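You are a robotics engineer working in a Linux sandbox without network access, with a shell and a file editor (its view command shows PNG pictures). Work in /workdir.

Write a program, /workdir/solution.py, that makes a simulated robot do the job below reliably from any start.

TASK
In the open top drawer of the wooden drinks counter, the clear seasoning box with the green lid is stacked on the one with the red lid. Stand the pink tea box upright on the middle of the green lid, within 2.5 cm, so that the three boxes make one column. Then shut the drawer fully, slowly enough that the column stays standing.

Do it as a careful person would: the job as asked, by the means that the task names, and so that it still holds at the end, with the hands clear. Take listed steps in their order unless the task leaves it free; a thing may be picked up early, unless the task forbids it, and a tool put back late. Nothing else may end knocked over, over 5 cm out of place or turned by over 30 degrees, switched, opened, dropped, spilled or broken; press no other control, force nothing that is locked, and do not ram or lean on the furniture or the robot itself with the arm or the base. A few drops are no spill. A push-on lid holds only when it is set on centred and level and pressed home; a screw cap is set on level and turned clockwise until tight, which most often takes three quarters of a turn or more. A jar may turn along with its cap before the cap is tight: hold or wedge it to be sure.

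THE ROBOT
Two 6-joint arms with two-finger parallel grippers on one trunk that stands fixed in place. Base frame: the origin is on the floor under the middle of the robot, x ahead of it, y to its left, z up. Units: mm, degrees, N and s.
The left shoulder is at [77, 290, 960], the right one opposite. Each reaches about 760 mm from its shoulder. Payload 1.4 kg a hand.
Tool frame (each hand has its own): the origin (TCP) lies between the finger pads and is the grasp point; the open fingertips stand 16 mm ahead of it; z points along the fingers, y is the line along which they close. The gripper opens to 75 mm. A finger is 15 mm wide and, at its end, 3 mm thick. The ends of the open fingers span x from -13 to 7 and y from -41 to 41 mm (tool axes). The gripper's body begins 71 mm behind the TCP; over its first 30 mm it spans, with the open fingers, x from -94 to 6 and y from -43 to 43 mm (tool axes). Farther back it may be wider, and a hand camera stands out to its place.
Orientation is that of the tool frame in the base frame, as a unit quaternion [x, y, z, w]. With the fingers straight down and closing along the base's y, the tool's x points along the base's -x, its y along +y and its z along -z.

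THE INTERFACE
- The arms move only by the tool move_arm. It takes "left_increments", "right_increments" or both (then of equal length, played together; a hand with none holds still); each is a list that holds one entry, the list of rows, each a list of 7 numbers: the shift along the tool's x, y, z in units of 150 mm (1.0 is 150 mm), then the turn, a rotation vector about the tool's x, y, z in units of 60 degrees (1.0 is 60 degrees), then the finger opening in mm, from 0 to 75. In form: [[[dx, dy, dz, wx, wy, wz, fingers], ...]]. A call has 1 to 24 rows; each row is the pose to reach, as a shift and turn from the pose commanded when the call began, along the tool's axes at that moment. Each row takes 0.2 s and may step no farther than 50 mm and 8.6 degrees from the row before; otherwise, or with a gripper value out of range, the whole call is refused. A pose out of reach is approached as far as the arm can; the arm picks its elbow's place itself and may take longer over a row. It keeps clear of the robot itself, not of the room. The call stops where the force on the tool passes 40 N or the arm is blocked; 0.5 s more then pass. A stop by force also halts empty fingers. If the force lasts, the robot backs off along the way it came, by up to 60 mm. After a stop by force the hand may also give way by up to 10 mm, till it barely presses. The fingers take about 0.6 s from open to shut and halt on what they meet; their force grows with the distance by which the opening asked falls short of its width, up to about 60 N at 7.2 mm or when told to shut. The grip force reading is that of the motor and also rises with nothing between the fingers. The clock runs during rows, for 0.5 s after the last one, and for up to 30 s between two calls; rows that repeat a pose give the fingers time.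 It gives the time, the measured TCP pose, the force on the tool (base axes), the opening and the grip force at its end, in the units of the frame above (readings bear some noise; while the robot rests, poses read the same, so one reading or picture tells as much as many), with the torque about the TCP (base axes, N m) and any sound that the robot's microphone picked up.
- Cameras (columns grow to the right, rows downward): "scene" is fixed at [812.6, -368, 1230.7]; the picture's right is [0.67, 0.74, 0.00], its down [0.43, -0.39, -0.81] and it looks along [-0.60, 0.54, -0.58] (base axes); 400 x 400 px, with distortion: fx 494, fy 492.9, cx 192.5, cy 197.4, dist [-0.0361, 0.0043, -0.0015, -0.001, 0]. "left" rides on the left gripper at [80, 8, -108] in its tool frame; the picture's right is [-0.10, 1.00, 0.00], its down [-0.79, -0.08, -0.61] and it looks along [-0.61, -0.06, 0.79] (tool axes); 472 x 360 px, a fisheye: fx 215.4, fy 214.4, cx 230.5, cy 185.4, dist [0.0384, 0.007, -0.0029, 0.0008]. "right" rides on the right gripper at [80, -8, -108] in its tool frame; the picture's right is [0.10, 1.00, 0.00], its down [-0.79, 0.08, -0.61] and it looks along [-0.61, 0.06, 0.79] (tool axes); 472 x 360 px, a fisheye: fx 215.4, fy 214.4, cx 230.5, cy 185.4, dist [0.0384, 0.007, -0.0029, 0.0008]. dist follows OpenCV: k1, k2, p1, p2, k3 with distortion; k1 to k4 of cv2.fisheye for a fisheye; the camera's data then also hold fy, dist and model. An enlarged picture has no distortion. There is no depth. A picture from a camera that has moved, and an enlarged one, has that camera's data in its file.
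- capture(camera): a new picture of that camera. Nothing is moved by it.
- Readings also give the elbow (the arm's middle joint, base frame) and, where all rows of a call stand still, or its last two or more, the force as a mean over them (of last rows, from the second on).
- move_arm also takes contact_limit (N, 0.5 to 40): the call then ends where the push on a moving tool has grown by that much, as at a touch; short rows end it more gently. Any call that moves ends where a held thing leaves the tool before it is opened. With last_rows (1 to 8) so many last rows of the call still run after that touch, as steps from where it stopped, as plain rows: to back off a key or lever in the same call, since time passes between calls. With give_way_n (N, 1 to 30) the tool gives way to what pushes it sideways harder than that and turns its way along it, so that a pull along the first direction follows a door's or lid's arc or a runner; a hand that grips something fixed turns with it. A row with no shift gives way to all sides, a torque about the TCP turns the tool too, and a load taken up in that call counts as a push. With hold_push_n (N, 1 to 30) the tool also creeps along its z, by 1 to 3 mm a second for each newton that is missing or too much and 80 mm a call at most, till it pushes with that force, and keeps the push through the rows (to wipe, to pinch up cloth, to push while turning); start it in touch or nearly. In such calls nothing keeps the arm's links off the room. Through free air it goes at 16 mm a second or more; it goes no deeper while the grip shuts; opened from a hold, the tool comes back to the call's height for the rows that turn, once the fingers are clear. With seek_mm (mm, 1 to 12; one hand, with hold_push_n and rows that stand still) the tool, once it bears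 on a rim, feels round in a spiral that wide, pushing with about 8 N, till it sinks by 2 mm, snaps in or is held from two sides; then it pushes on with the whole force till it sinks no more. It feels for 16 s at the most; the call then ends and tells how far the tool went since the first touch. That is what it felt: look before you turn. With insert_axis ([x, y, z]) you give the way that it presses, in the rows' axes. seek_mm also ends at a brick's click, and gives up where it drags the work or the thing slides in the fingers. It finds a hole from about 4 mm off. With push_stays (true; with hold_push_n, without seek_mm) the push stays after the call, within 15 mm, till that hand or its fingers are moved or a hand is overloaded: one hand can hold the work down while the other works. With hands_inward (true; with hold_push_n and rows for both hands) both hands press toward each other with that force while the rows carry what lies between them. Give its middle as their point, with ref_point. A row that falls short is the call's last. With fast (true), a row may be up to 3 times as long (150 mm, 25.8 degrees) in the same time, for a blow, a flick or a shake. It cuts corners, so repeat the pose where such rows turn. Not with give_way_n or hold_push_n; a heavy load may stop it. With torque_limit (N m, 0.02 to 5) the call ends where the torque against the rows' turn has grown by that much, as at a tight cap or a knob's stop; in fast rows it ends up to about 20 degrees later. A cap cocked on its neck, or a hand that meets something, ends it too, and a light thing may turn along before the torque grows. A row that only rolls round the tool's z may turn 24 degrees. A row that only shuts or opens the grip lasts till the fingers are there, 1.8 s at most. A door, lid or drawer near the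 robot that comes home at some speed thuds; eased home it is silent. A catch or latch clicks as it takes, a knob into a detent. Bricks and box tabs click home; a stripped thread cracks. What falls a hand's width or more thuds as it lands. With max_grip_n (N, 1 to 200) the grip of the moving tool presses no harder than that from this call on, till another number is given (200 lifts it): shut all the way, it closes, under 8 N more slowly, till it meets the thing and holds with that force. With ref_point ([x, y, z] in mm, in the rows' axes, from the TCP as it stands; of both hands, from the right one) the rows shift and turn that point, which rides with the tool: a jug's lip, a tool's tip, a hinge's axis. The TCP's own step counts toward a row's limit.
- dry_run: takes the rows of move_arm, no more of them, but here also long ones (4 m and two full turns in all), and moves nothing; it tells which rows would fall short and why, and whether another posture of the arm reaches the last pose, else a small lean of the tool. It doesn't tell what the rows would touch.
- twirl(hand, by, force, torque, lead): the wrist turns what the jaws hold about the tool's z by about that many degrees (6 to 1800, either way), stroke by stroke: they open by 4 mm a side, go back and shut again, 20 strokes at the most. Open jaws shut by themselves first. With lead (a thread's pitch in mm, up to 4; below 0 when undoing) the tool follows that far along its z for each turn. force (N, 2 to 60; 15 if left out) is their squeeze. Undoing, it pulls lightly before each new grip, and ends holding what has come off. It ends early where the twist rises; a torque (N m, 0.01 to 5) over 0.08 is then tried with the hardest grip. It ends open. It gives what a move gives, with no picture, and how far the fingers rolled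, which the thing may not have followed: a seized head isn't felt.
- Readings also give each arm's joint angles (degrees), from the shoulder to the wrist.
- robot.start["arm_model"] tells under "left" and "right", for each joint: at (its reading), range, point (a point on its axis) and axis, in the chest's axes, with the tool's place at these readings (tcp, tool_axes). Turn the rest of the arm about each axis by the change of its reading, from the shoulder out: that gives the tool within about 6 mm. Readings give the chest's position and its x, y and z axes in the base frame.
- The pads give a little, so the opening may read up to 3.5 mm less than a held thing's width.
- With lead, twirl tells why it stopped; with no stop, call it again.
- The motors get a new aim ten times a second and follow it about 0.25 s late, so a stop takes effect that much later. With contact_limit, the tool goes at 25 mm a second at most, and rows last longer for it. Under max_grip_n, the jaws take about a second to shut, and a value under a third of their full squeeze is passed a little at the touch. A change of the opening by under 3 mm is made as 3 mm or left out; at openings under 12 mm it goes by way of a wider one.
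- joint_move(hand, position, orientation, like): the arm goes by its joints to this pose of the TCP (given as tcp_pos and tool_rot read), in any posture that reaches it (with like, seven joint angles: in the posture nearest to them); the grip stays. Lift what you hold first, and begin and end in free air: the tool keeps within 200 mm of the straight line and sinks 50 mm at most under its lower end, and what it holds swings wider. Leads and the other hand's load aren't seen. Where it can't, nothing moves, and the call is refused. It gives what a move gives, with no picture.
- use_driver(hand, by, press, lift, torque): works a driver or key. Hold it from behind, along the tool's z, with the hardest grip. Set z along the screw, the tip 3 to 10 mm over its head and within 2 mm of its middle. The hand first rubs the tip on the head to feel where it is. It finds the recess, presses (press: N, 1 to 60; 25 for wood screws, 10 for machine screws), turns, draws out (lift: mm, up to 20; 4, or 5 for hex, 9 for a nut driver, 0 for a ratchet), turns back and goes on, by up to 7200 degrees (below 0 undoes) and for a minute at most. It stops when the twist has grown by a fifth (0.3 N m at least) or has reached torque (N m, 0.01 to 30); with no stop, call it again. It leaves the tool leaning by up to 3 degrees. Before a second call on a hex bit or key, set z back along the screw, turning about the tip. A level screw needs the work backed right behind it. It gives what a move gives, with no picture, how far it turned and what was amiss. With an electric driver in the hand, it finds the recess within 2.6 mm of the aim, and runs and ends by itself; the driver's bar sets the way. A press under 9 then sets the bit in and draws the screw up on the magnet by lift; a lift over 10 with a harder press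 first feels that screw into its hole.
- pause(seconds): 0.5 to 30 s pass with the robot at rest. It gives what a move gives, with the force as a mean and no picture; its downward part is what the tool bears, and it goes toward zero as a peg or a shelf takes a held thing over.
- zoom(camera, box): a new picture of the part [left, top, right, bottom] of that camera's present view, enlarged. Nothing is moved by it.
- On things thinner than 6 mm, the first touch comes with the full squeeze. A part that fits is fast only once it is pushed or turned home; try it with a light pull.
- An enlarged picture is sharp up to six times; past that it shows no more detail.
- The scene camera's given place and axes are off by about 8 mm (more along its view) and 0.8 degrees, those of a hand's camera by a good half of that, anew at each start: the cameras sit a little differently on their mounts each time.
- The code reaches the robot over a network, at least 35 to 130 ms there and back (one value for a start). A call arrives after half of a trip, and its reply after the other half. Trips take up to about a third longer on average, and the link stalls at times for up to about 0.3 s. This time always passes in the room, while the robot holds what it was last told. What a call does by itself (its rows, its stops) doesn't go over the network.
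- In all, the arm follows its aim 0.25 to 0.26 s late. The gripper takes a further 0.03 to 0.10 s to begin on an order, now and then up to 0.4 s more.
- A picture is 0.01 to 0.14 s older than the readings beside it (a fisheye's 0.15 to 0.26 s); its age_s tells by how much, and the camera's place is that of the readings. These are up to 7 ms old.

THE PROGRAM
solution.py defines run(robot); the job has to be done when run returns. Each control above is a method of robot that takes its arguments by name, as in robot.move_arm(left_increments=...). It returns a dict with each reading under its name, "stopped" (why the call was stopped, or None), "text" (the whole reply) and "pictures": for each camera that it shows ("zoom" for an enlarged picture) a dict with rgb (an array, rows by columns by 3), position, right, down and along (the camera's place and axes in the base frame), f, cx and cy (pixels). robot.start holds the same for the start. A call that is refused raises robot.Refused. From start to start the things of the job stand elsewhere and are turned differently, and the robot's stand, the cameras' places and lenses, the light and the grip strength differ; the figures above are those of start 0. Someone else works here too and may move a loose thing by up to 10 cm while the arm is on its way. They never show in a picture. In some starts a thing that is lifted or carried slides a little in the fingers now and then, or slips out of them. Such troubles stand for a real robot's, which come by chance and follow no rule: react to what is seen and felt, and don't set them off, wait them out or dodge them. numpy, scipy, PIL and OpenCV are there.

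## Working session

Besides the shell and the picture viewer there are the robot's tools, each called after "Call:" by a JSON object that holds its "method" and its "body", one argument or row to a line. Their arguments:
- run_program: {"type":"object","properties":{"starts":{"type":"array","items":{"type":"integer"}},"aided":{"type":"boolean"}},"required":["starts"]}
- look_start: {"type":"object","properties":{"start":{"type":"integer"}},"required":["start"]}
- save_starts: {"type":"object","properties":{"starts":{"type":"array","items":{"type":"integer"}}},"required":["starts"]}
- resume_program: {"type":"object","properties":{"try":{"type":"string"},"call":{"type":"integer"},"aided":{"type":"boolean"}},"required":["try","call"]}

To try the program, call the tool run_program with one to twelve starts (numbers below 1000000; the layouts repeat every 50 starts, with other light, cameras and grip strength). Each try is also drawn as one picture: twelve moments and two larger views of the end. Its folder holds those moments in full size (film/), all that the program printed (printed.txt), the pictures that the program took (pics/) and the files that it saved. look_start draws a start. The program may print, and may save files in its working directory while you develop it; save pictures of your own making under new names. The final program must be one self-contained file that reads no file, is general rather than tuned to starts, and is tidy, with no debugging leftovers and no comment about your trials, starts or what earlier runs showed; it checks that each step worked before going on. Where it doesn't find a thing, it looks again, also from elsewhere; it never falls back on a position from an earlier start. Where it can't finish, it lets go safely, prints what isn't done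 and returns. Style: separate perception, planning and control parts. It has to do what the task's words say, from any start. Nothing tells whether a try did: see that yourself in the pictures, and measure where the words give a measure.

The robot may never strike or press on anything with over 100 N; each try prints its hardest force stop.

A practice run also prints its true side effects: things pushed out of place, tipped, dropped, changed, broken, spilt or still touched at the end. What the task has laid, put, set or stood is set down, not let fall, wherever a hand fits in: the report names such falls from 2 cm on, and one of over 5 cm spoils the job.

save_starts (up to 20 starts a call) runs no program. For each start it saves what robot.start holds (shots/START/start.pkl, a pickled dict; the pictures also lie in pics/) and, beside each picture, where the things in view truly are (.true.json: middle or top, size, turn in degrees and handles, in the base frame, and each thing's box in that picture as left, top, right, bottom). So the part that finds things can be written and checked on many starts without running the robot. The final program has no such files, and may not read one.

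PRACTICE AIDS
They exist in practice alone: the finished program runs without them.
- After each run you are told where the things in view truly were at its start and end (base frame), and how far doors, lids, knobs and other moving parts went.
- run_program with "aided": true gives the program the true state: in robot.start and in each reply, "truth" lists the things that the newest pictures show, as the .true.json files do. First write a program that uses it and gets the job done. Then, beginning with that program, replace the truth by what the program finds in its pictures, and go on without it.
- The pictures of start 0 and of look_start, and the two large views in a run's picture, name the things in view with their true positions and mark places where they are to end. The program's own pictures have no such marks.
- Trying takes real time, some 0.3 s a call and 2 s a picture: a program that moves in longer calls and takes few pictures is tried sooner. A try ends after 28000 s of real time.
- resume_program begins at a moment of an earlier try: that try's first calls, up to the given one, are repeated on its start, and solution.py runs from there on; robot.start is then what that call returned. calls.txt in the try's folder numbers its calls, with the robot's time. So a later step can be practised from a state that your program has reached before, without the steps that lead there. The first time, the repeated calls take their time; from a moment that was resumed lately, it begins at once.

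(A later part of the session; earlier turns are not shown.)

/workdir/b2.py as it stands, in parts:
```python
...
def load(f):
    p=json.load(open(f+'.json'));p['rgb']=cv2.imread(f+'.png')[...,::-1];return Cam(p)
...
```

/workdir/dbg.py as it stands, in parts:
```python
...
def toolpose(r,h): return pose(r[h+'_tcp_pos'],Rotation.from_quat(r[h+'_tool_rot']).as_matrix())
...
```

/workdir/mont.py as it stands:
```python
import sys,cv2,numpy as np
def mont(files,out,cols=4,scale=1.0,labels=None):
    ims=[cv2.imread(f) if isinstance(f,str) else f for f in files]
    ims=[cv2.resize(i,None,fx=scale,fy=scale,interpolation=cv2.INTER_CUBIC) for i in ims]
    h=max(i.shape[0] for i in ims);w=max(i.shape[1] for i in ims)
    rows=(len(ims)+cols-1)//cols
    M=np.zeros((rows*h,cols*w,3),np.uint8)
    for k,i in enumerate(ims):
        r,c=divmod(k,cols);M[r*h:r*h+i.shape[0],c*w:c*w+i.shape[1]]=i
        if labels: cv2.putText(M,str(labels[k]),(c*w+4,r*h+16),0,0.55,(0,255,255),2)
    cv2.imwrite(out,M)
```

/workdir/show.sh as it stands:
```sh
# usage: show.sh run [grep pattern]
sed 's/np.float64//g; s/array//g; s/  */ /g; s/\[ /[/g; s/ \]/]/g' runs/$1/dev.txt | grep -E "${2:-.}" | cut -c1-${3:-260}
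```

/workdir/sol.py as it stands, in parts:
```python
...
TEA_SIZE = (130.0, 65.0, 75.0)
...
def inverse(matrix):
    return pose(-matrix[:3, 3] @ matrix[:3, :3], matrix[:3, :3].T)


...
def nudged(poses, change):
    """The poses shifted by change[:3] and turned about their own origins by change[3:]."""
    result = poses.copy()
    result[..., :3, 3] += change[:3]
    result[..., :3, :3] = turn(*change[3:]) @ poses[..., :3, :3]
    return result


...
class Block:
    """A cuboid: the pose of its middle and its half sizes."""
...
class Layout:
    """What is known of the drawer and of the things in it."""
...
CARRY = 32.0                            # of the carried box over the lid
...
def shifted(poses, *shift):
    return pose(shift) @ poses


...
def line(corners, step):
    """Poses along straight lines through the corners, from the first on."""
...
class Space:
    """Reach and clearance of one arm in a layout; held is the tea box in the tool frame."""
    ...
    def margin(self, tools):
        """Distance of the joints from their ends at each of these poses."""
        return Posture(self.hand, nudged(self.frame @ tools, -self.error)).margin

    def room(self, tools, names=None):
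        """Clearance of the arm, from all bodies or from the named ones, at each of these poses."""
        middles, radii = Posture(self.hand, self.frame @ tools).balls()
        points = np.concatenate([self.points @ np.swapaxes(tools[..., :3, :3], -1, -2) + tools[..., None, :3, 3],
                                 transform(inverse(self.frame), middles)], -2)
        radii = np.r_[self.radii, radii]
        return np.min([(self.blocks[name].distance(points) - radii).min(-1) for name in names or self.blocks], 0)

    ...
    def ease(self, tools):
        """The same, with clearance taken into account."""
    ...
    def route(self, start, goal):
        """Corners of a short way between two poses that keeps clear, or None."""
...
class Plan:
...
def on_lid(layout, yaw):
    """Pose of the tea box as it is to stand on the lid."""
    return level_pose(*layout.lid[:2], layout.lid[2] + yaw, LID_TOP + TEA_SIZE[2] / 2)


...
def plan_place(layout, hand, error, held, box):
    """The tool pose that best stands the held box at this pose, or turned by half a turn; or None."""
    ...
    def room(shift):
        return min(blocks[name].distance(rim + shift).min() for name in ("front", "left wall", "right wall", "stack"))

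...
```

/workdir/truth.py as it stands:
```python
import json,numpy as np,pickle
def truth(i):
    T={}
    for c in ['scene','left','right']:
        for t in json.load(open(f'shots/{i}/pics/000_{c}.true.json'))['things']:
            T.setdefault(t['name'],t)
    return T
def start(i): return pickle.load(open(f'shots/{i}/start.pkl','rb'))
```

```bash
cd /workdir; sh show.sh 014_start7 . 250 | sed -n '1,48p;85,112p'; sh show.sh 014_start2 . 330
```

```text
 #1 t5.3 left rows 10 d [54.9 139.7 4.1] at [235.2, 311.6, 1001.2] F [2.6, -0.1, 1.5] gap 74.9 0.1 
 #2 t11.3 right rows 18 d [37. -281.3 -65.5] at [234.3, -311.1, 999.1] F [0.4, 1.6, -0.8] gap 74.9 0.0 
FOUND Layout(drawer=([340.6, -7.1, 45.]), opening=(299.99147620674063), lid=([132.1, -74.7, 0.1]), tea=([171.4, 106.4, -0.1]), tea_size=(130.0, 65.0, 75.0), tea_foot=574.0) TRUE [344.4 -1.6]
PLAN left m1.8 z [1.4 3.4 -9.3] x [-9.9 0.5 -1.3] p [4.7 -19.5 40.5] shift [-21.4 -22.4 0.] 0.9s
 #4 t24.9 left rows 14 d [-181.1 -217.2 118.7] at [412.4, 95.8, 884.1] F [-4.4, 2.3, -0.8] gap 74.9 0.1 
LOOK #5 ok d30 err [-2.7 -8.1 0.4 -0.9 -3.3 1.7] at [116. 17.7 884.8] lid [132.5 -75.1 0.2] op300 tea [170.5 105.4 -0.5] 574.0 TRUE (([170.6, 103.2, 611.]), 0, 0) pa1.00/126 le1.00/340 ri0.59/342 wo0.57/259 li1.00/223 te0.93/225 
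PLAN left m1.8 z [1.4 3.4 -9.3] x [-9.9 0.5 -1.3] p [4.7 -19.5 40.5] shift [-20.5 -21.4 0.] 0.6s
 #6 t29.2 left rows 13 d [-58.2 67.2 188.3] at [406.1, 180.7, 697.8] F [-4.0, 1.1, 1.3] gap 74.9 0.0 
LOOK #7 ok d11 err [-1.4 -10.1 -3.8 -0.8 -3.4 1.1] at [171. 79.9 694.2] lid [132.6 -74.9 0.2] op300 tea [170.2 104.7 -0.7] 574.0 TRUE (([170.6, 103.2, 611.]), 0, 0) wo1.00/63 li1.00/128 te0.82/467 
 #8 t30.4 left rows 3 d [-1.5 4.3 7.8] at [404.7, 186.5, 692.5] F [-3.8, 1.3, 0.7] gap 74.9 0.1 
LOOK #9 ok d3 err [-1.3 -10.4 -3.8 -0.8 -3.4 1.1] at [174. 84.5 688.7] lid [132.6 -74.8 0.2] op299 tea [170.2 104.4 -0.8] 574.0 TRUE (([170.6, 103.2, 611.]), 0, 0) wo1.00/62 li1.00/98 te0.77/485 
 #10 t31.9 left rows 4 d [2.5 -11.3 18.6] at [404.1, 186.4, 670.9] F [-3.8, 1.0, 2.8] gap 74.9 0.0 
LOOK #11 ok d4 err [-1.5 -10.5 -2.9 -0.2 -3.4 1.2] at [173.3 85. 668.3] lid [132.6 -74.8 0.2] op299 tea [170.3 104.3 -0.8] 574.0 TRUE (([170.6, 103.2, 611.]), 0, 0) wo0.71/25 li0.89/44 te0.80/506 
 #12 t33.1 left rows 3 d [-0.5 -3.8 8.6] at [406.6, 185.8, 662.3] F [-3.4, 1.7, 2.8] gap 74.9 0.0 
 #13 t34.3 left rows 3 d [0.7 -1.6 7.3] at [407.6, 186.4, 655.7] F [-1.2, 0.8, 2.2] gap 74.9 0.0 
 #14 t36.0 left rows 6 d [3.2 -20.8 2.6] at [409.2, 181.7, 653.9] F [-3.8, 2.6, 6.4] gap 74.9 0.0 
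touch [-1.2 -6.1 -1. -1.1 -0.1 0.] [-1.2 -6.2 -1.8]
 #15 t37.6 left rows 5 d [17.6 -20. -4.5] at [410.0, 165.1, 654.2] F [-4.5, 4.6, 7.5] gap 74.9 0.2 
drag [-1.1 -6.6 -0.7 -1.3 -0.1 0.4] [-1.4 -6.7 -1.6]
 #16 t39.1 left rows 5 d [11. -11.7 -4.1] at [410.7, 147.4, 654.5] F [-4.7, 5.7, 8.5] gap 74.9 0.5 
drag [-1.8 -7.9 -0.4 -1.6 -0.2 0.3] [-2.1 -8. -1.5]
 #17 t40.5 left rows 4 d [-8.8 21.4 -12.4] at [410.3, 149.3, 656.4] F [2.4, -0.9, 0.5] gap 74.9 0.0 
 #18 t42.0 left rows 5 d [-4.2 14.5 -32.4] at [408.8, 150.7, 684.0] F [5.1, -1.7, -2.3] gap 74.9 0.1 
 #19 t45.2 left rows 11 d [3.7 39. -205.1] at [416.4, 105.9, 887.1] F [-0.1, -0.1, -1.5] gap 74.9 0.0 
LOOK #20 ok d15 err [-3.1 -9.5 -0.7 -0.7 -3.3 1.4] at [124.3 21.3 886.3] lid [132.2 -75. 0.2] op300 tea [149.5 82.3 4.2] 574.0 TRUE (([150.8, 82. , 611.]), 4, 0) pa0.98/104 le0.98/357 ri0.61/346 wo0.58/266 li1.00/224 te0.88/234 
PLAN left m1.0 z [0. 0. -10.] x [-10. 0. 0.] p [0. 0. 11.5] shift None 0.2s
 #21 t49.2 left rows 12 d [-28.2 58.5 186.9] at [391.2, 164.1, 712.9] F [0.4, 0.3, 2.1] gap 74.9 0.0 
LOOK #22 ok d10 err [-5.1 -9.9 -0.5 -1.1 -3.2 2.1] at [145.9 81.5 712.6] lid [131.9 -75.1 0.4] op300 tea [150.6 82.9 4.7] 574.0 TRUE (([150.8, 82. , 611.]), 4, 0) le1.00/178 wo1.00/13 li1.00/254 te0.79/414 
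 #23 t50.5 left rows 3 d [-5.7 0.5 8.8] at [392.1, 169.3, 703.0] F [-4.1, 0.5, 4.2] gap 74.9 0.1 
LOOK #24 ok d3 err [-4.8 -9.4 0.1 -0.9 -3.4 1.9] at [151. 84.7 703.2] lid [131.8 -75.1 0.6] op300 tea [151. 83.2 4.7] 574.0 TRUE (([150.8, 82. , 611.]), 4, 0) le1.00/159 li1.00/216 te0.80/438 
 #25 t52.0 left rows 4 d [0.2 -4.8 21.2] at [392.3, 168.4, 680.9] F [-2.8, 0.4, 2.5] gap 74.9 0.0 
LOOK #26 ok d4 err [-5.8 -9.5 -0.1 -0.8 -3.6 1.8] at [149.7 84.3 681.1] lid [131.8 -75.2 0.6] op300 tea [151.2 83.3 4.6] 574.0 TRUE (([150.8, 82. , 611.]), 4, 0) li1.00/170 te0.78/481 
 #27 t53.2 left rows 3 d [-1.7 -1.5 8.] at [394.0, 168.0, 672.9] F [-2.7, 0.3, 1.9] gap 74.9 0.2 
 #28 t55.2 left rows 7 d [-2.1 -2.8 49.7] at [394.8, 167.8, 623.6] F [-2.2, -0.5, 2.1] gap 74.9 0.1 
 #29 t57.8 left rows 6 d [0. 0. 0.] at [394.7, 168.2, 623.1] F [-1.7, -1.0, 2.2] gap 64.0 11.6 {'max_grip_n': 14.0} 
 #30 t59.3 left rows 5 d [2.8 1.4 -45.1] at [390.8, 169.0, 655.6] F [3.9, -1.4, -5.1] gap 64.0 12.2 
LOOK #31 FAIL d7 err [-5.8 -9.5 -0.1 -0.8 -3.6 1.8] at [149. 86.1 655.8] lid [131.8 -75.2 0.6] op300 tea None 574.0 TRUE (([149.4, 84.9, 643.]), 4, 0) li0.96/95 ('HELD', ([-0.1, 1. , 10.5]), 'box', ([148.9, 87.2, 645.3]), ([0.5, -4.9, 5.]))
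Trying again: no clear way for the hand.
LOOK #33 FAIL d7 err [-5.8 -9.5 -0.1 -0.8 -3.6 1.8] at [148.9 86.2 655.7] lid [131.8 -75.2 0.6] op300 tea None 574.0 TRUE (([149.4, 84.9, 643.]), 4, 0) li0.96/95 ('HELD', ([2.1, 0.8, 13.9]), 'box', ([146.6, 87. , 641.9]), ([0.4, -0.6, 4.8]))
 #34 t63.7 left rows 5 d [-0. 0.2 6.9] at [395.3, 169.8, 656.4] F [-3.2, 0.8, -0.3] gap 64.0 12.2 
LOOK #35 ok d9 err [-6.1 -8.6 -0.7 -0.6 -3.7 1.8] at [153.4 84.2 656.1] lid [131.8 -75.2 0.6] op300 tea None 574.0 TRUE (([154.3, 82.7, 643.]), -10, 1) li0.97/145 ('HELD', ([2.7, 0.7, 15.]), 'box', ([150.7, 85.6, 641.1]), ([0.9, 0.7, -9.4]))
 #36 t65.9 left rows 5 d [-4.4 -1.7 -8.3] at [393.6, 170.4, 657.3] F [1.0, -0.4, -4.1] gap 64.0 11.9 
LOOK #37 FAIL d5 err [-6.1 -8.6 -0.7 -0.6 -3.7 1.8] at [152.5 85.7 656.8] lid [131.8 -75.2 0.6] op300 tea None 574.0 TRUE (([152.2, 83.4, 645.]), 4, 0) li0.96/96 ('HELD', ([2.1, 0.7, 13.9]), 'box', ([150.4, 86.5, 642.8]), ([0.4, -0.7, 4.5]))
 #38 t68.9 left rows 6 d [4. 1.7 7.1] at [396.6, 169.0, 657.7] F [-3.0, 0.5, 0.6] gap 64.0 11.9 
LOOK #39 ok d8 err [-5.6 -8.4 -0.3 -0.4 -3.5 1.8] at [154. 82.8 657.8] lid [131.8 -75.2 0.6] op300 tea None 574.0 TRUE (([154.3, 81.3, 645.]), -11, 1) li0.98/166 ('HELD', ([2.8, 0.6, 14.8]), 'box', ([151.3, 84.2, 643.]), ([0.8, 0.8, -11.1]))
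 #40 t71.8 left rows 6 d [-3.8 -0.3 -6.6] at [392.5, 169.7, 656.9] F [2.9, -1.9, -5.0] gap 64.0 11.8 
LOOK #41 FAIL d5 err [-5.6 -8.4 -0.3 -0.4 -3.5 1.8] at [151.8 86.1 656.9] lid [131.8 -75.2 0.6] op300 tea None 574.0 TRUE (([150.8, 83.4, 644.]), 4, 1) li0.96/96 ('HELD', ([-0. , 1. , 10.5]), 'box', ([151.7, 87.2, 646.4]), ([0.8, -4.9, 4.9]))
 #42 t74.5 left rows 5 d [4. -1.1 29.] at [393.8, 166.2, 636.1] F [-4.8, 2.1, 2.8] gap 64.0 12.3 
 #78 t125.0 left rows 6 d [0. 0. 0.] at [401.3, 163.0, 620.4] F [-4.7, 1.2, 3.2] gap 74.9 0.1 {'max_grip_n': 14.0} 
 #79 t127.2 left rows 8 d [2.7 2.8 -75.] at [400.0, 164.5, 685.3] F [2.3, -0.9, -2.7] gap 74.9 0.0 
 #80 t130.4 left rows 11 d [43.4 -51.4 -194.] at [417.9, 105.2, 880.6] F [-1.0, 2.0, -2.7] gap 74.9 0.0 
LOOK #81 ok d17 err [-2.2 -8. -0.8 -0.7 -3.3 1.7] at [126.7 20.3 879.5] lid [132.1 -75.1 0.1] op300 tea [148.2 76.8 2.] 574.0 TRUE (([149.4, 76.4, 611.]), 2, 0) pa1.00/88 le1.00/361 ri0.60/350 wo0.59/263 li1.00/229 te0.91/238 
PLAN left m1.0 z [0. 0. -10.] x [-10. 0. 0.] p [0. 0. 11.5] shift None 0.2s
 #82 t133.9 left rows 12 d [-25.7 57.1 187.2] at [390.6, 159.3, 704.3] F [0.7, -1.3, 1.4] gap 74.9 0.1 
LOOK #83 ok d10 err [-2.9 -8.8 0.4 -0.6 -3.3 1.4] at [145.1 77.7 704.7] lid [132. -75.1 0.2] op300 tea [148.7 77.2 2.2] 574.0 TRUE (([149.4, 76.4, 611.]), 2, 0) le1.00/167 li1.00/264 te0.66/430 
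 #84 t135.6 left rows 5 d [-4.2 -5.6 21.2] at [393.0, 160.2, 681.7] F [-3.2, 0.6, 2.5] gap 74.9 0.0 
LOOK #85 ok d4 err [-2.1 -8.1 1.1 0.1 -3.2 1.] at [148.3 76.6 682.7] lid [132.2 -75.1 0.1] op300 tea [147.9 77.1 1.8] 574.0 TRUE (([149.4, 76.4, 611.]), 2, 0) li1.00/212 te0.75/480 
 #86 t136.9 left rows 3 d [0.1 0. 9.8] at [393.7, 160.6, 671.8] F [-2.5, 0.3, 2.5] gap 74.9 0.1 
 #87 t138.8 left rows 7 d [-0.7 -1.8 49.9] at [391.9, 161.4, 621.6] F [-3.5, 0.1, 1.9] gap 74.9 0.1 
 #88 t141.8 left rows 6 d [0. 0. 0.] at [393.5, 160.7, 621.5] F [-0.7, 0.2, 2.8] gap 64.0 11.5 {'max_grip_n': 14.0} 
 #89 t143.3 left rows 5 d [3.5 -1. -46.1] at [390.0, 160.6, 654.9] F [3.4, -0.9, -4.9] gap 64.0 11.7 
LOOK #90 ok d7 err [-2.4 -7.5 0.8 -0.1 -3.1 1.3] at [146.4 79.6 655.9] lid [132.2 -75.1 0.1] op300 tea None 574.0 TRUE (([148. , 79.2, 644.]), 2, 0) li0.97/132 ('HELD', ([-10.7, 0.2, 12.1]), 'box', ([157. , 80.3, 643.8]), ([0.2, -1.3, 2.3]))
Trying again: no clear way for the hand.
LOOK #92 ok d3 err [-2.5 -7.7 0.5 -0.2 -3.1 1.3] at [146.2 79.6 655.8] lid [132.2 -75.1 0.1] op300 tea None 574.0 TRUE (([148. , 79.2, 644.]), 2, 0) li0.97/132 ('HELD', ([-2.6, 0.3, 12.3]), 'box', ([148.8, 80. , 643.5]), ([0.1, -1.1, 2.4]))
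 #93 t147.5 left rows 3 d [1.7 0.2 7.6] at [391.5, 158.8, 654.9] F [-3.4, 0.9, -0.7] gap 64.0 11.9 
LOOK #94 ok d3 err [-2.4 -8.4 0.3 -0.3 -3.2 1.3] at [145.7 76.7 655.6] lid [132.2 -75.1 0.1] op300 tea None 574.0 TRUE (([147.3, 77.1, 644.]), 2, 1) li0.97/144 ('HELD', ([-2. , 0.2, 13.2]), 'box', ([147.4, 77. , 642.4]), ([0.1, 0.9, 2.1]))
 #95 t150.2 left rows 4 d [-2. -1.5 17.7] at [390.1, 159.6, 638.0] F [-3.2, 1.0, 0.1] gap 64.0 11.7 
 #96 t151.3 left rows 3 d [-1.1 -2.1 7.9] at [391.5, 158.8, 630.8] F [-1.9, 0.2, -0.9] gap 64.0 11.8 
 #97 t152.4 left rows 3 d [-0.6 -0.5 8.] at [391.4, 158.8, 622.7] F [-1.9, 1.7, 1.3] gap 64.0 11.7 
 #98 t153.6 left rows 3 d [-0.7 -0.5 8.] at [392.7, 158.7, 621.4] F [-3.2, 1.1, 4.5] gap 64.0 11.7 
 #99 t155.6 left rows 6 d [0. 0. 0.] at [394.9, 157.4, 619.6] F [-2.4, 1.1, 2.9] gap 74.9 0.0 {'max_grip_n': 14.0} 
 #100 t157.7 left rows 8 d [2.6 4.1 -74.5] at [394.0, 158.5, 684.9] F [3.0, -1.6, -2.1] gap 74.9 0.1 
 #101 t160.9 left rows 11 d [30.3 -48.7 -196.6] at [417.6, 104.5, 881.1] F [-0.2, 0.9, -0.5] gap 74.9 0.1 
LOOK #102 ok d15 err [-2.3 -8. -0.7 -0.7 -3.4 1.6] at [126.2 20.1 880.5] lid [132.1 -75.1 0.1] op300 tea [147.2 76.1 1.5] 574.0 TRUE (([148.7, 75.7, 611.]), 2, 0) pa1.00/78 le0.99/359 ri0.61/354 wo0.57/269 li1.00/229 te0.87/239 
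PLAN left m1.0 z [0. 0. -10.] x [-10. 0. 0.] p [0. 0. 11.5] shift None 0.2s
 #103 t164.9 left rows 12 d [-27.1 53.9 187.5] at [389.5, 158.4, 702.5] F [-4.5, -0.5, 1.8] gap 74.9 0.0 
 #1 t5.6 left rows 14 d [138.7 174.9 -65.] at [235.4, 311.0, 1000.2] F [2.4, -1.7, 1.4] gap 75.0 0.1 
 #2 t10.9 right rows 14 d [149.7 -119.9 -91.3] at [236.6, -311.1, 1001.5] F [3.3, 0.9, 2.6] gap 75.0 0.0 
FOUND Layout(drawer=([390.5, -112.1, 46.]), opening=(300.9454309253127), lid=([133.2, -74.3, -0.3]), tea=([107.1, 137.8, -0.3]), tea_size=(130.0, 65.0, 75.0), tea_foot=574.0) TRUE [380.4 -107.6]
PLAN right m-2.1 z [2.8 4.4 -8.6] x [-9.6 1.3 -2.5] p [54.3 -19.8 35.9] shift [-0. -40. 0.] 0.5s
 #4 t20.4 right rows 17 d [-207.5 282.4 120.5] at [443.0, -30.1, 886.4] F [-10.6, -8.2, -2.5] gap 75.0 0.1 
LOOK #5 ok d30 err [9.2 -8.6 -2.8 -0.7 0.7 1.] at [96.7 6.3 883.6] lid [131.8 -75.6 -0.1] op301 tea [109.8 140.9 1.] 574.0 (130.0, 75.0, 65.0) TRUE (([104.1, 135.8, 611.]), 0, 0) pa0.78/588 le0.98/306 ri0.99/343 wo0.56/253 li1.00/229 te1.00/151 
Not done: the tea box has fallen over.
 #6 t24.6 right rows 14 d [328.9 -31.5 -167.2] at [225.3, -302.6, 1005.1] F [0.0, 0.0, -0.5] gap 75.0 0.0 
```

View /workdir/runs/014_start2/o_005.png

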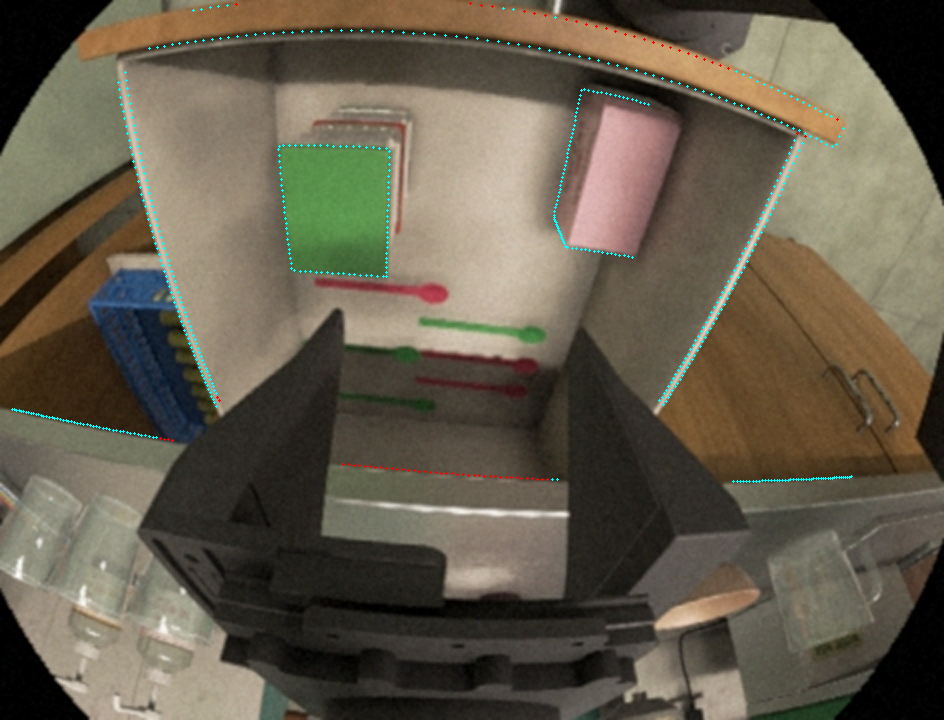

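```bash
cd /workdir; cat dbg.py; sh show.sh 014_start22 . 250 | sed -n '28,82p'
```

```text
from sol import *
import sol
from truth import *
from mont import mont
np.set_printoptions(suppress=True,precision=1,linewidth=170)
def toolpose(r,h): return pose(r[h+'_tcp_pos'],Rotation.from_quat(r[h+'_tool_rot']).as_matrix())
def draw(view,blocks,s=2):
    im=cv2.resize(np.ascontiguousarray(view.rgb[...,::-1]),None,fx=s,fy=s,interpolation=cv2.INTER_CUBIC)
    o=Outline(view,blocks)
    if o.points:
        off=o.search(3)
        for p,f in zip(o.pixels,off):
            cv2.circle(im,tuple(((p+.5)*s).astype(int).tolist()),1,(255,255,0) if abs(f)<2 else (0,0,255),-1)
    return im
def truelayout(T):
    d=T['top drawer of the drinks counter'];u=-np.array(d['axis']);u/=np.linalg.norm(u);H=np.array(d['handles'][0])+28*u
    yaw=np.degrees(np.arctan2(u[1],u[0]));L=Layout(np.array([H[0],H[1],yaw]),d['now']);inv=inverse(L.frame)
    if 'lid of the sugar box' in T:L.lid=np.array([*transform(inv,T['lid of the sugar box']['centre'])[:2],wrap(T['sugar box']['yaw']-90-yaw,180) if 'sugar box' in T else 0])
    if 'lotus tea box' in T:t=T['lotus tea box'];L.tea=np.array([*transform(inv,t['centre'])[:2],wrap(t['yaw']-yaw,180)])
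    return L
 #21 t51.4 right rows 17 d [-175.1 325.5 121.6] at [411.7, 13.1, 883.5] F [-10.7, -9.9, -2.2] gap 74.9 0.2 
LOOK #22 ok d30 err [2.6 -1. 0.5 0.4 -2.5 0.] at [111.1 16.3 883.6] lid [132.2 -75.7 -0.1] op301 tea [163.8 34.2 -4.9] 574.0 TRUE (([164.2, 36.1, 611.]), -4, 0) pa0.88/442 le0.96/342 ri0.99/337 wo0.60/290 li1.00/226 te0.96/236 
PLAN right m0.4 z [2.6 0. -9.7] x [-9.7 0. -2.6] p [0. 0. 11.5] shift None 0.1s
 #23 t54.8 right rows 11 d [-27.6 14.4 178.6] at [438.0, 61.1, 713.9] F [-2.3, -2.0, 1.1] gap 74.9 0.0 
LOOK #24 ok d10 err [3.8 -3.4 -0.9 0.1 -2.3 0.1] at [162.8 29.9 712.6] lid [132.1 -75.6 -0.1] op301 tea [164. 34.1 -4.8] 574.0 TRUE (([164.2, 36.1, 611.]), -4, 0) wo1.00/98 li1.00/329 te0.90/428 
 #25 t56.3 right rows 3 d [1.6 4.5 10.2] at [435.7, 64.7, 704.0] F [-7.2, -7.6, 2.4] gap 74.9 0.1 
LOOK #26 ok d3 err [4.2 -2.9 -0.2 0. -2.1 -0.1] at [164.4 34. 703.4] lid [132.2 -75.7 -0.2] op301 tea [163.8 34.2 -5.1] 574.0 TRUE (([164.2, 36.1, 611.]), -4, 0) wo1.00/84 li1.00/307 te0.84/445 
 #27 t57.8 right rows 4 d [6.2 -2.4 21.9] at [435.5, 63.8, 682.7] F [-1.6, -2.3, 2.6] gap 74.9 0.1 
LOOK #28 ok d4 err [3.4 -2.5 0.8 0.7 -1.8 -0.1] at [162.9 34.5 683.5] lid [132.1 -75.9 -0.1] op302 tea [164.1 35.1 -5.2] 574.0 TRUE (([164.2, 36.1, 611.]), -4, 0) wo0.41/50 li1.00/240 te0.84/478 
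 #29 t59.1 right rows 3 d [1.2 0.4 10.5] at [435.5, 63.7, 669.5] F [0.7, -0.4, 0.8] gap 74.9 0.0 
 #30 t60.1 right rows 2 d [-1.3 0.3 -2.4] at [435.0, 62.3, 666.9] F [-1.4, -0.3, 0.2] gap 74.9 0.0 
 #31 t61.1 right rows 2 d [-3.2 1.1 -4.7] at [434.8, 62.6, 667.5] F [-1.2, -2.2, -1.5] gap 74.9 0.0 
 #32 t62.0 right rows 2 d [-3.1 0.8 -4.1] at [435.1, 64.9, 670.1] F [8.4, 7.6, -4.2] gap 74.9 0.1 
 #33 t64.0 right rows 7 d [11.2 -1.3 46.6] at [439.3, 67.5, 634.7] F [-4.8, -6.0, 3.0] gap 74.9 0.0 
 #34 t65.8 right rows 6 d [0. 0. 0.] at [439.3, 67.6, 634.7] F [-4.8, -4.2, 2.9] gap 74.9 0.1 {'max_grip_n': 14.0} 
 #35 t67.5 right rows 6 d [-9.6 -1.3 -52.] at [436.0, 62.9, 675.3] F [4.4, 4.1, -2.6] gap 74.9 0.0 
Trying again: the fingers did not get hold of the tea box.
 #36 t70.8 right rows 11 d [3. -18.2 -212.9] at [408.6, 16.7, 879.3] F [-0.7, -0.9, -1.5] gap 74.9 0.1 
LOOK #37 ok d15 err [3.1 1.8 -1.3 0.3 -2.3 0.6] at [113.9 22.7 877.9] lid [134.2 -75.7 0.1] op303 tea [165.4 34. -3.9] 574.0 TRUE (([164.2, 36.1, 611.]), -4, 0) pa0.96/130 le0.94/335 ri0.96/330 wo0.58/277 li1.00/227 te0.95/235 
PLAN right m0.4 z [2.6 0. -9.7] x [-9.7 0. -2.6] p [0. 0. 11.5] shift None 0.1s
 #38 t74.2 right rows 12 d [-29.8 9.2 193.] at [439.8, 58.9, 706.6] F [-3.0, -3.0, 1.2] gap 74.9 0.0 
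LOOK #39 ok d10 err [4.7 -2.1 -0.9 0.1 -2.3 0.5] at [164.3 27.1 705.5] lid [134.2 -75.7 0.1] op303 tea [165.5 34.1 -4.2] 574.0 TRUE (([164.2, 36.1, 611.]), -4, 0) wo1.00/91 li1.00/319 te0.82/439 
 #40 t75.9 right rows 5 d [4.6 4.7 22.4] at [437.7, 64.2, 686.0] F [-2.5, -3.7, 1.7] gap 74.9 0.0 
LOOK #41 ok d4 err [5. -2.2 0.2 0.4 -1.9 0.3] at [166.4 32.4 685.7] lid [134.2 -75.9 0.1] op303 tea [165.4 34.7 -4.7] 574.0 TRUE (([164.2, 36.1, 611.]), -4, 0) wo0.72/53 li1.00/255 te0.83/477 
 #42 t77.2 right rows 3 d [4. 1.9 12.1] at [434.1, 63.9, 669.9] F [-5.7, -4.9, 1.3] gap 74.9 0.1 
 #43 t78.2 right rows 2 d [-2.3 -0.1 -2.4] at [434.9, 65.2, 667.1] F [2.8, 2.2, -1.6] gap 74.9 0.0 
 #44 t79.3 right rows 2 d [-1.6 -0.6 -5.5] at [433.9, 62.7, 668.3] F [7.2, 6.0, -4.4] gap 74.9 0.0 
 #45 t80.3 right rows 2 d [-3.6 0.7 -3.7] at [433.0, 63.2, 668.9] F [-0.7, -1.3, -1.8] gap 74.9 0.1 
 #46 t81.3 right rows 2 d [-3.8 -0.2 -3.1] at [435.2, 65.9, 672.6] F [-3.2, -4.1, -0.3] gap 74.9 0.1 
 #47 t83.2 right rows 7 d [12.9 -1.8 48.1] at [439.5, 69.4, 637.5] F [-4.4, -4.7, 3.7] gap 74.9 0.1 
 #48 t85.0 right rows 6 d [0. 0. 0.] at [439.6, 69.5, 637.5] F [-5.2, -5.5, 3.0] gap 74.9 0.0 {'max_grip_n': 14.0} 
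 #49 t86.8 right rows 6 d [-7.2 -0.7 -50.5] at [434.1, 63.1, 674.8] F [6.3, 5.5, -4.0] gap 74.9 0.1 
Trying again: the fingers did not get hold of the tea box.
 #50 t89.9 right rows 11 d [3.6 -16.6 -213.7] at [406.6, 15.7, 880.7] F [-1.6, 0.1, -2.0] gap 74.9 0.1 
LOOK #51 ok d16 err [0.8 0.6 -1.5 0.3 -2.4 0.5] at [109.4 24. 878.9] lid [132.1 -75.7 -0.1] op301 tea [163.8 34. -4.3] 574.0 TRUE (([164.2, 36.1, 611.]), -4, 0) pa0.80/509 le0.95/327 ri0.98/339 wo0.57/272 li1.00/225 te0.96/234 
PLAN right m0.4 z [2.6 0. -9.7] x [-9.7 0. -2.6] p [0. 0. 11.5] shift None 0.1s
 #52 t93.4 right rows 11 d [-29.4 6.5 184.8] at [442.8, 60.4, 716.4] F [0.4, 0.8, 1.1] gap 74.9 0.1 
LOOK #53 ok d10 err [3.5 -3.4 -1. 0.1 -2.3 0.3] at [165.6 26. 714.7] lid [132.1 -75.6 -0.] op302 tea [163.7 34. -4.5] 574.0 TRUE (([164.2, 36.1, 611.]), -4, 0) le1.00/169 ri0.49/112 wo1.00/103 li1.00/342 te0.85/429 
 #54 t94.8 right rows 3 d [3.7 6.7 11.8] at [438.4, 65.4, 706.4] F [-7.9, -7.7, 2.5] gap 74.9 0.0 
LOOK #55 ok d3 err [4.7 -2.6 1.1 0.3 -2.3 0.5] at [167.3 32.8 707.1] lid [132.1 -75.7 -0.1] op302 tea [163.6 34.2 -4.8] 574.0 TRUE (([164.2, 36.1, 611.]), -4, 0) wo1.00/94 li1.00/321 te0.87/445 
 #56 t96.5 right rows 5 d [6.3 -1.9 23.4] at [435.5, 62.9, 681.1] F [-0.9, -1.8, 1.2] gap 74.9 0.0 
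LOOK #57 ok d4 err [3. -2.9 0.4 0.7 -1.8 0.2] at [162. 33.5 681.7] lid [132.1 -75.9 -0.] op302 tea [163.9 35.1 -4.9] 574.0 TRUE (([164.2, 36.1, 611.]), -4, 0) wo0.43/42 li1.00/242 te0.84/479 
 #58 t97.8 right rows 3 d [0.2 1.6 8.9] at [434.9, 64.5, 672.0] F [-3.6, -4.0, 2.5] gap 74.9 0.0 
 #59 t99.7 right rows 7 d [9.9 -0.9 48.4] at [434.1, 64.1, 620.5] F [-4.5, -4.8, 3.4] gap 74.9 0.1 
 #60 t102.1 right rows 6 d [0. 0. 0.] at [435.5, 65.5, 620.6] F [-4.1, -5.2, 3.0] gap 63.7 13.1 {'max_grip_n': 14.0} 
 #61 t103.9 right rows 6 d [-20. -0.8 -50.5] at [433.0, 60.6, 651.5] F [3.1, 2.4, -5.5] gap 63.7 12.4 
LOOK #62 ok d7 err [2.4 -3.7 -1.4 0.3 -1.6 0.3] at [157.9 33.6 650.2] lid [132.1 -75.9 -0.1] op302 tea None 574.0 TRUE (([158.6, 34.6, 636.]), -5, 1) li1.00/171 ('HELD', ([2.2, 0.2, 17.]), 'box', ([159.7, 33.5, 633.1]), ([-0.5, -0.3, -5.]))
 #63 t107.3 right rows 11 d [-1. -2.7 -148.2] at [411.9, 40.4, 800.0] F [4.8, 5.2, -2.7] gap 63.7 12.9 
LOOK #64 ok d9 err [2.2 -1.8 -1. 0.1 -2.2 0.5] at [130. 35. 798.6] lid [132.1 -75.9 0.1] op302 tea None 574.0 TRUE (([131. , 35.4, 785.]), 0, 0) le1.00/332 ri0.92/232 wo1.00/165 li1.00/250 ('HELD', ([2.4, 0.3, 16.3]), 'box', ([131.3, 35.2, 782.2]), (
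 #65 t110.1 right rows 8 d [2.4 -113.7 5.5] at [491.3, -41.1, 801.4] F [-3.1, -1.2, -1.0] gap 63.7 12.3 
LOOK #66 ok d8 err [0.9 -1.6 0.2 -0.3 -2.3 0.1] at [128.7 -77.6 801.2] lid [132.1 -75.9 0.1] op302 tea None 574.0 TRUE (([128.9, -78.5, 787.]), 0, 0) le1.00/213 ri1.00/368 wo1.00/167 ('HELD', ([2.3, -0.1, 16.7]), 'box', ([130.1, -77.7, 784.4]), ([-0.
 #67 t112.3 right rows 4 d [5.2 1.7 21.7] at [490.5, -39.9, 780.8] F [-1.0, -0.9, -1.7] gap 63.7 12.3 
 #68 t113.5 right rows 3 d [0.1 -0.9 8.1] at [492.2, -39.5, 772.4] F [0.8, 0.1, -1.7] gap 63.7 12.4 
 #69 t114.6 right rows 3 d [1.6 -0. 7.8] at [493.1, -38.7, 769.3] F [-1.0, -0.8, 0.6] gap 63.7 12.8 
 #70 t115.8 right rows 3 d [2.8 0.1 7.6] at [493.5, -38.4, 768.2] F [4.9, 2.2, 4.1] gap 63.7 12.7 
```

```bash
cd /workdir; cat > q3.py <<'E'
import pickle,sys,numpy as np
from dbg import *
def states(run):
    L=pickle.load(open(f'runs/{run}/log.pkl','rb'));n=0;out={};last=None
    for k,kw,r in L:
        if k=='start':continue
        if k=='look': out[n]=(r,last,lastmove);continue
        n+=1;last=r
        if k=='move_arm':lastmove=r
    return out
if __name__=='__main__':
  for run,n in(('014_start7',33),('014_start7',92),('014_start17',39)):
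    S=states(run)
    if n not in S: print(S.keys());continue
    st,cap,mv=S[n]
    lay=Layout(**st['layout']);hand=st['hand'];held=Block(st['held'],np.array(TEA_SIZE)/2)
    here=inverse(lay.frame)@nudged(toolpose(mv,hand),st['error'])
    sp=Space(lay,hand,st['error'],st['gap'],held)
    tool=plan_place(lay,hand,st['error'],held,on_lid(lay,0))
    beside=shifted(tool,0,here[1,3]-lay.lid[1],CARRY)
    print(run,n,'here',here[:3,3],'beside',beside[:3,3],'ease',sp.ease(beside[None,None]),'room',sp.room(np.array([here,beside])),'margin',sp.margin(np.array([here,beside])))
    for g in(beside,shifted(tool,0,0,CARRY)):
        w=sp.route(here,g);print(' route',w and [p[:3,3] for p in w])
        P=line([here,g],12);print(' room',sp.room(P),'\n margin',sp.margin(P))
        print({k:round(sp.room(P,[k]).min(),1) for k in sp.blocks})
E
python q3.py
```

```text
014_start7 33 here [149.2  86.4 655.5] beside [133.   85.9 794.4] ease [1.] room [15.8 26.2] margin [54.9 36.2]
 route [array([149.2,  86.4, 655.5]), array([141.1,  46.1, 725. ]), array([133. ,  85.9, 794.4])]
 room [15.8 15.9 13.3 10.8  8.2  5.8  5.   3.9 13.6 22.9 28.5 27.4 26.2] 
 margin [54.9 53.4 51.8 50.3 48.7 47.2 45.6 44.1 42.5 40.9 39.3 37.8 36.2]
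{'panel': np.float64(31.1), 'front': np.float64(26.4), 'left wall': np.float64(3.9), 'right wall': np.float64(167.5), 'floor': np.float64(28.0), 'worktop': np.float64(15.8), 'lid': np.float64(68.4), 'stack': np.float64(68.4), 'crockery': np.float64(31.3), 'counter': np.float64(70.7), 'doors -1': np.float64(196.4), 'doors 1': np.float64(52.2), 'handle': np.float64(63.7), 'beam': np.float64(179.7), 'trunk': np.float64(134.4)}
 route [array([149.2,  86.4, 655.5]), array([141.1,  45.3, 795. ]), array([133. , -75.7, 794.4])]
 room [ 15.8  16.6  17.4  18.3  20.   22.7  26.1  18.7   8.6  -1.2  -5.5 -15.2 -12.5  -4.6  -0.1   8.   16.   24.1  30.9] 
 margin [54.9 53.2 51.6 49.9 48.3 46.7 45.1 43.5 42.  40.4 38.  34.4 30.8 27.1 23.4 19.6 15.8 12.   8.1]
{'panel': np.float64(31.1), 'front': np.float64(26.2), 'left wall': np.float64(18.5), 'right wall': np.float64(37.5), 'floor': np.float64(28.0), 'worktop': np.float64(15.8), 'lid': np.float64(-0.3), 'stack': np.float64(-15.2), 'crockery': np.float64(32.5), 'counter': np.float64(70.7), 'doors -1': np.float64(114.6), 'doors 1': np.float64(54.8), 'handle': np.float64(63.6), 'beam': np.float64(182.2), 'trunk': np.float64(151.9)}
014_start7 92 here [146.6  80.  655.7] beside [122.8  75.6 796.3] ease [1.] room [19.4 33. ] margin [56.1 32.1]
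 route [array([146.6,  80. , 655.7]), array([146.6,  80. , 725.7]), array([122.8,  75.6, 796.3])]
 room [19.4 21.4 23.5 21.5 19.1 16.7 15.9 15.7 22.4 32.2 35.9 34.4 33. ] 
 margin [56.1 54.1 52.2 50.2 48.2 46.2 44.2 42.2 40.2 38.2 36.2 34.1 32.1]
{'panel': np.float64(25.8), 'front': np.float64(22.5), 'left wall': np.float64(15.7), 'right wall': np.float64(159.5), 'floor': np.float64(30.7), 'worktop': np.float64(19.4), 'lid': np.float64(62.4), 'stack': np.float64(62.5), 'crockery': np.float64(36.7), 'counter': np.float64(63.5), 'doors -1': np.float64(188.8), 'doors 1': np.float64(63.1), 'handle': np.float64(65.0), 'beam': np.float64(178.1), 'trunk': np.float64(124.1)}
 route [array([146.6,  80. , 655.7]), array([134.7,  40.3, 796. ]), array([122.8, -79.5, 796.3])]
 room [ 19.4  21.3  22.8  24.5  25.6  26.9  23.8  16.    6.1  -3.7  -8.1 -17.5 -12.1  -4.3   0.5   8.4  16.3  24.1  32. ] 
 margin [56.1 54.2 52.3 50.4 48.6 46.8 44.9 43.1 41.4 39.6 37.8 36.1 33.1 29.5 25.8 22.  18.2 14.3 10.3]
{'panel': np.float64(25.6), 'front': np.float64(22.7), 'left wall': np.float64(29.2), 'right wall': np.float64(38.0), 'floor': np.float64(30.7), 'worktop': np.float64(19.4), 'lid': np.float64(-1.4), 'stack': np.float64(-17.5), 'crockery': np.float64(36.8), 'counter': np.float64(63.5), 'doors -1': np.float64(116.1), 'doors 1': np.float64(64.4), 'handle': np.float64(65.0), 'beam': np.float64(181.7), 'trunk': np.float64(144.4)}
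014_start17 39 here [200.7  87.8 649.7] beside [102.7  91.3 802.5] ease [1.] room [19.2 33.5] margin [25.8 68.5]
 route None
 room [ 19.2  18.9  12.8   6.8   0.8  -5.2 -11.3 -17.3 -22.4 -23.6 -23.8 -17.8 -10.8  -0.2  11.   22.2  33.5] 
 margin [25.8 29.4 32.9 36.3 39.5 42.7 45.8 48.8 51.6 54.4 57.  59.5 61.8 64.1 66.1 68.1 68.5]
{'panel': np.float64(-23.8), 'front': np.float64(-22.4), 'left wall': np.float64(17.4), 'right wall': np.float64(197.0), 'floor': np.float64(19.2), 'worktop': np.float64(57.6), 'lid': np.float64(71.4), 'stack': np.float64(71.4), 'crockery': np.float64(85.1), 'counter': np.float64(31.4), 'doors -1': np.float64(229.8), 'doors 1': np.float64(62.4), 'handle': np.float64(22.3), 'beam': np.float64(174.1), 'trunk': np.float64(92.1)}
 route None
 room [ 19.2  20.3  15.7  11.1   6.5   1.9  -2.7  -7.3 -11.9 -16.4 -21.  -20.1 -24.5 -24.4 -19.8 -15.2  -8.9  -0.7   7.7  16.3  24.7  32. ] 
 margin [25.8 26.5 27.  27.4 27.6 27.8 27.7 27.6 27.3 26.8 26.3 25.6 24.7 23.8 22.7 21.4 20.1 18.6 17.  15.2 13.4 11.4]
{'panel': np.float64(-24.5), 'front': np.float64(-21.0), 'left wall': np.float64(20.0), 'right wall': np.float64(53.3), 'floor': np.float64(19.2), 'worktop': np.float64(57.5), 'lid': np.float64(1.3), 'stack': np.float64(-13.9), 'crockery': np.float64(85.1), 'counter': np.float64(31.4), 'doors -1': np.float64(110.2), 'doors 1': np.float64(62.4), 'handle': np.float64(17.1), 'beam': np.float64(166.8), 'trunk': np.float64(80.1)}
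```

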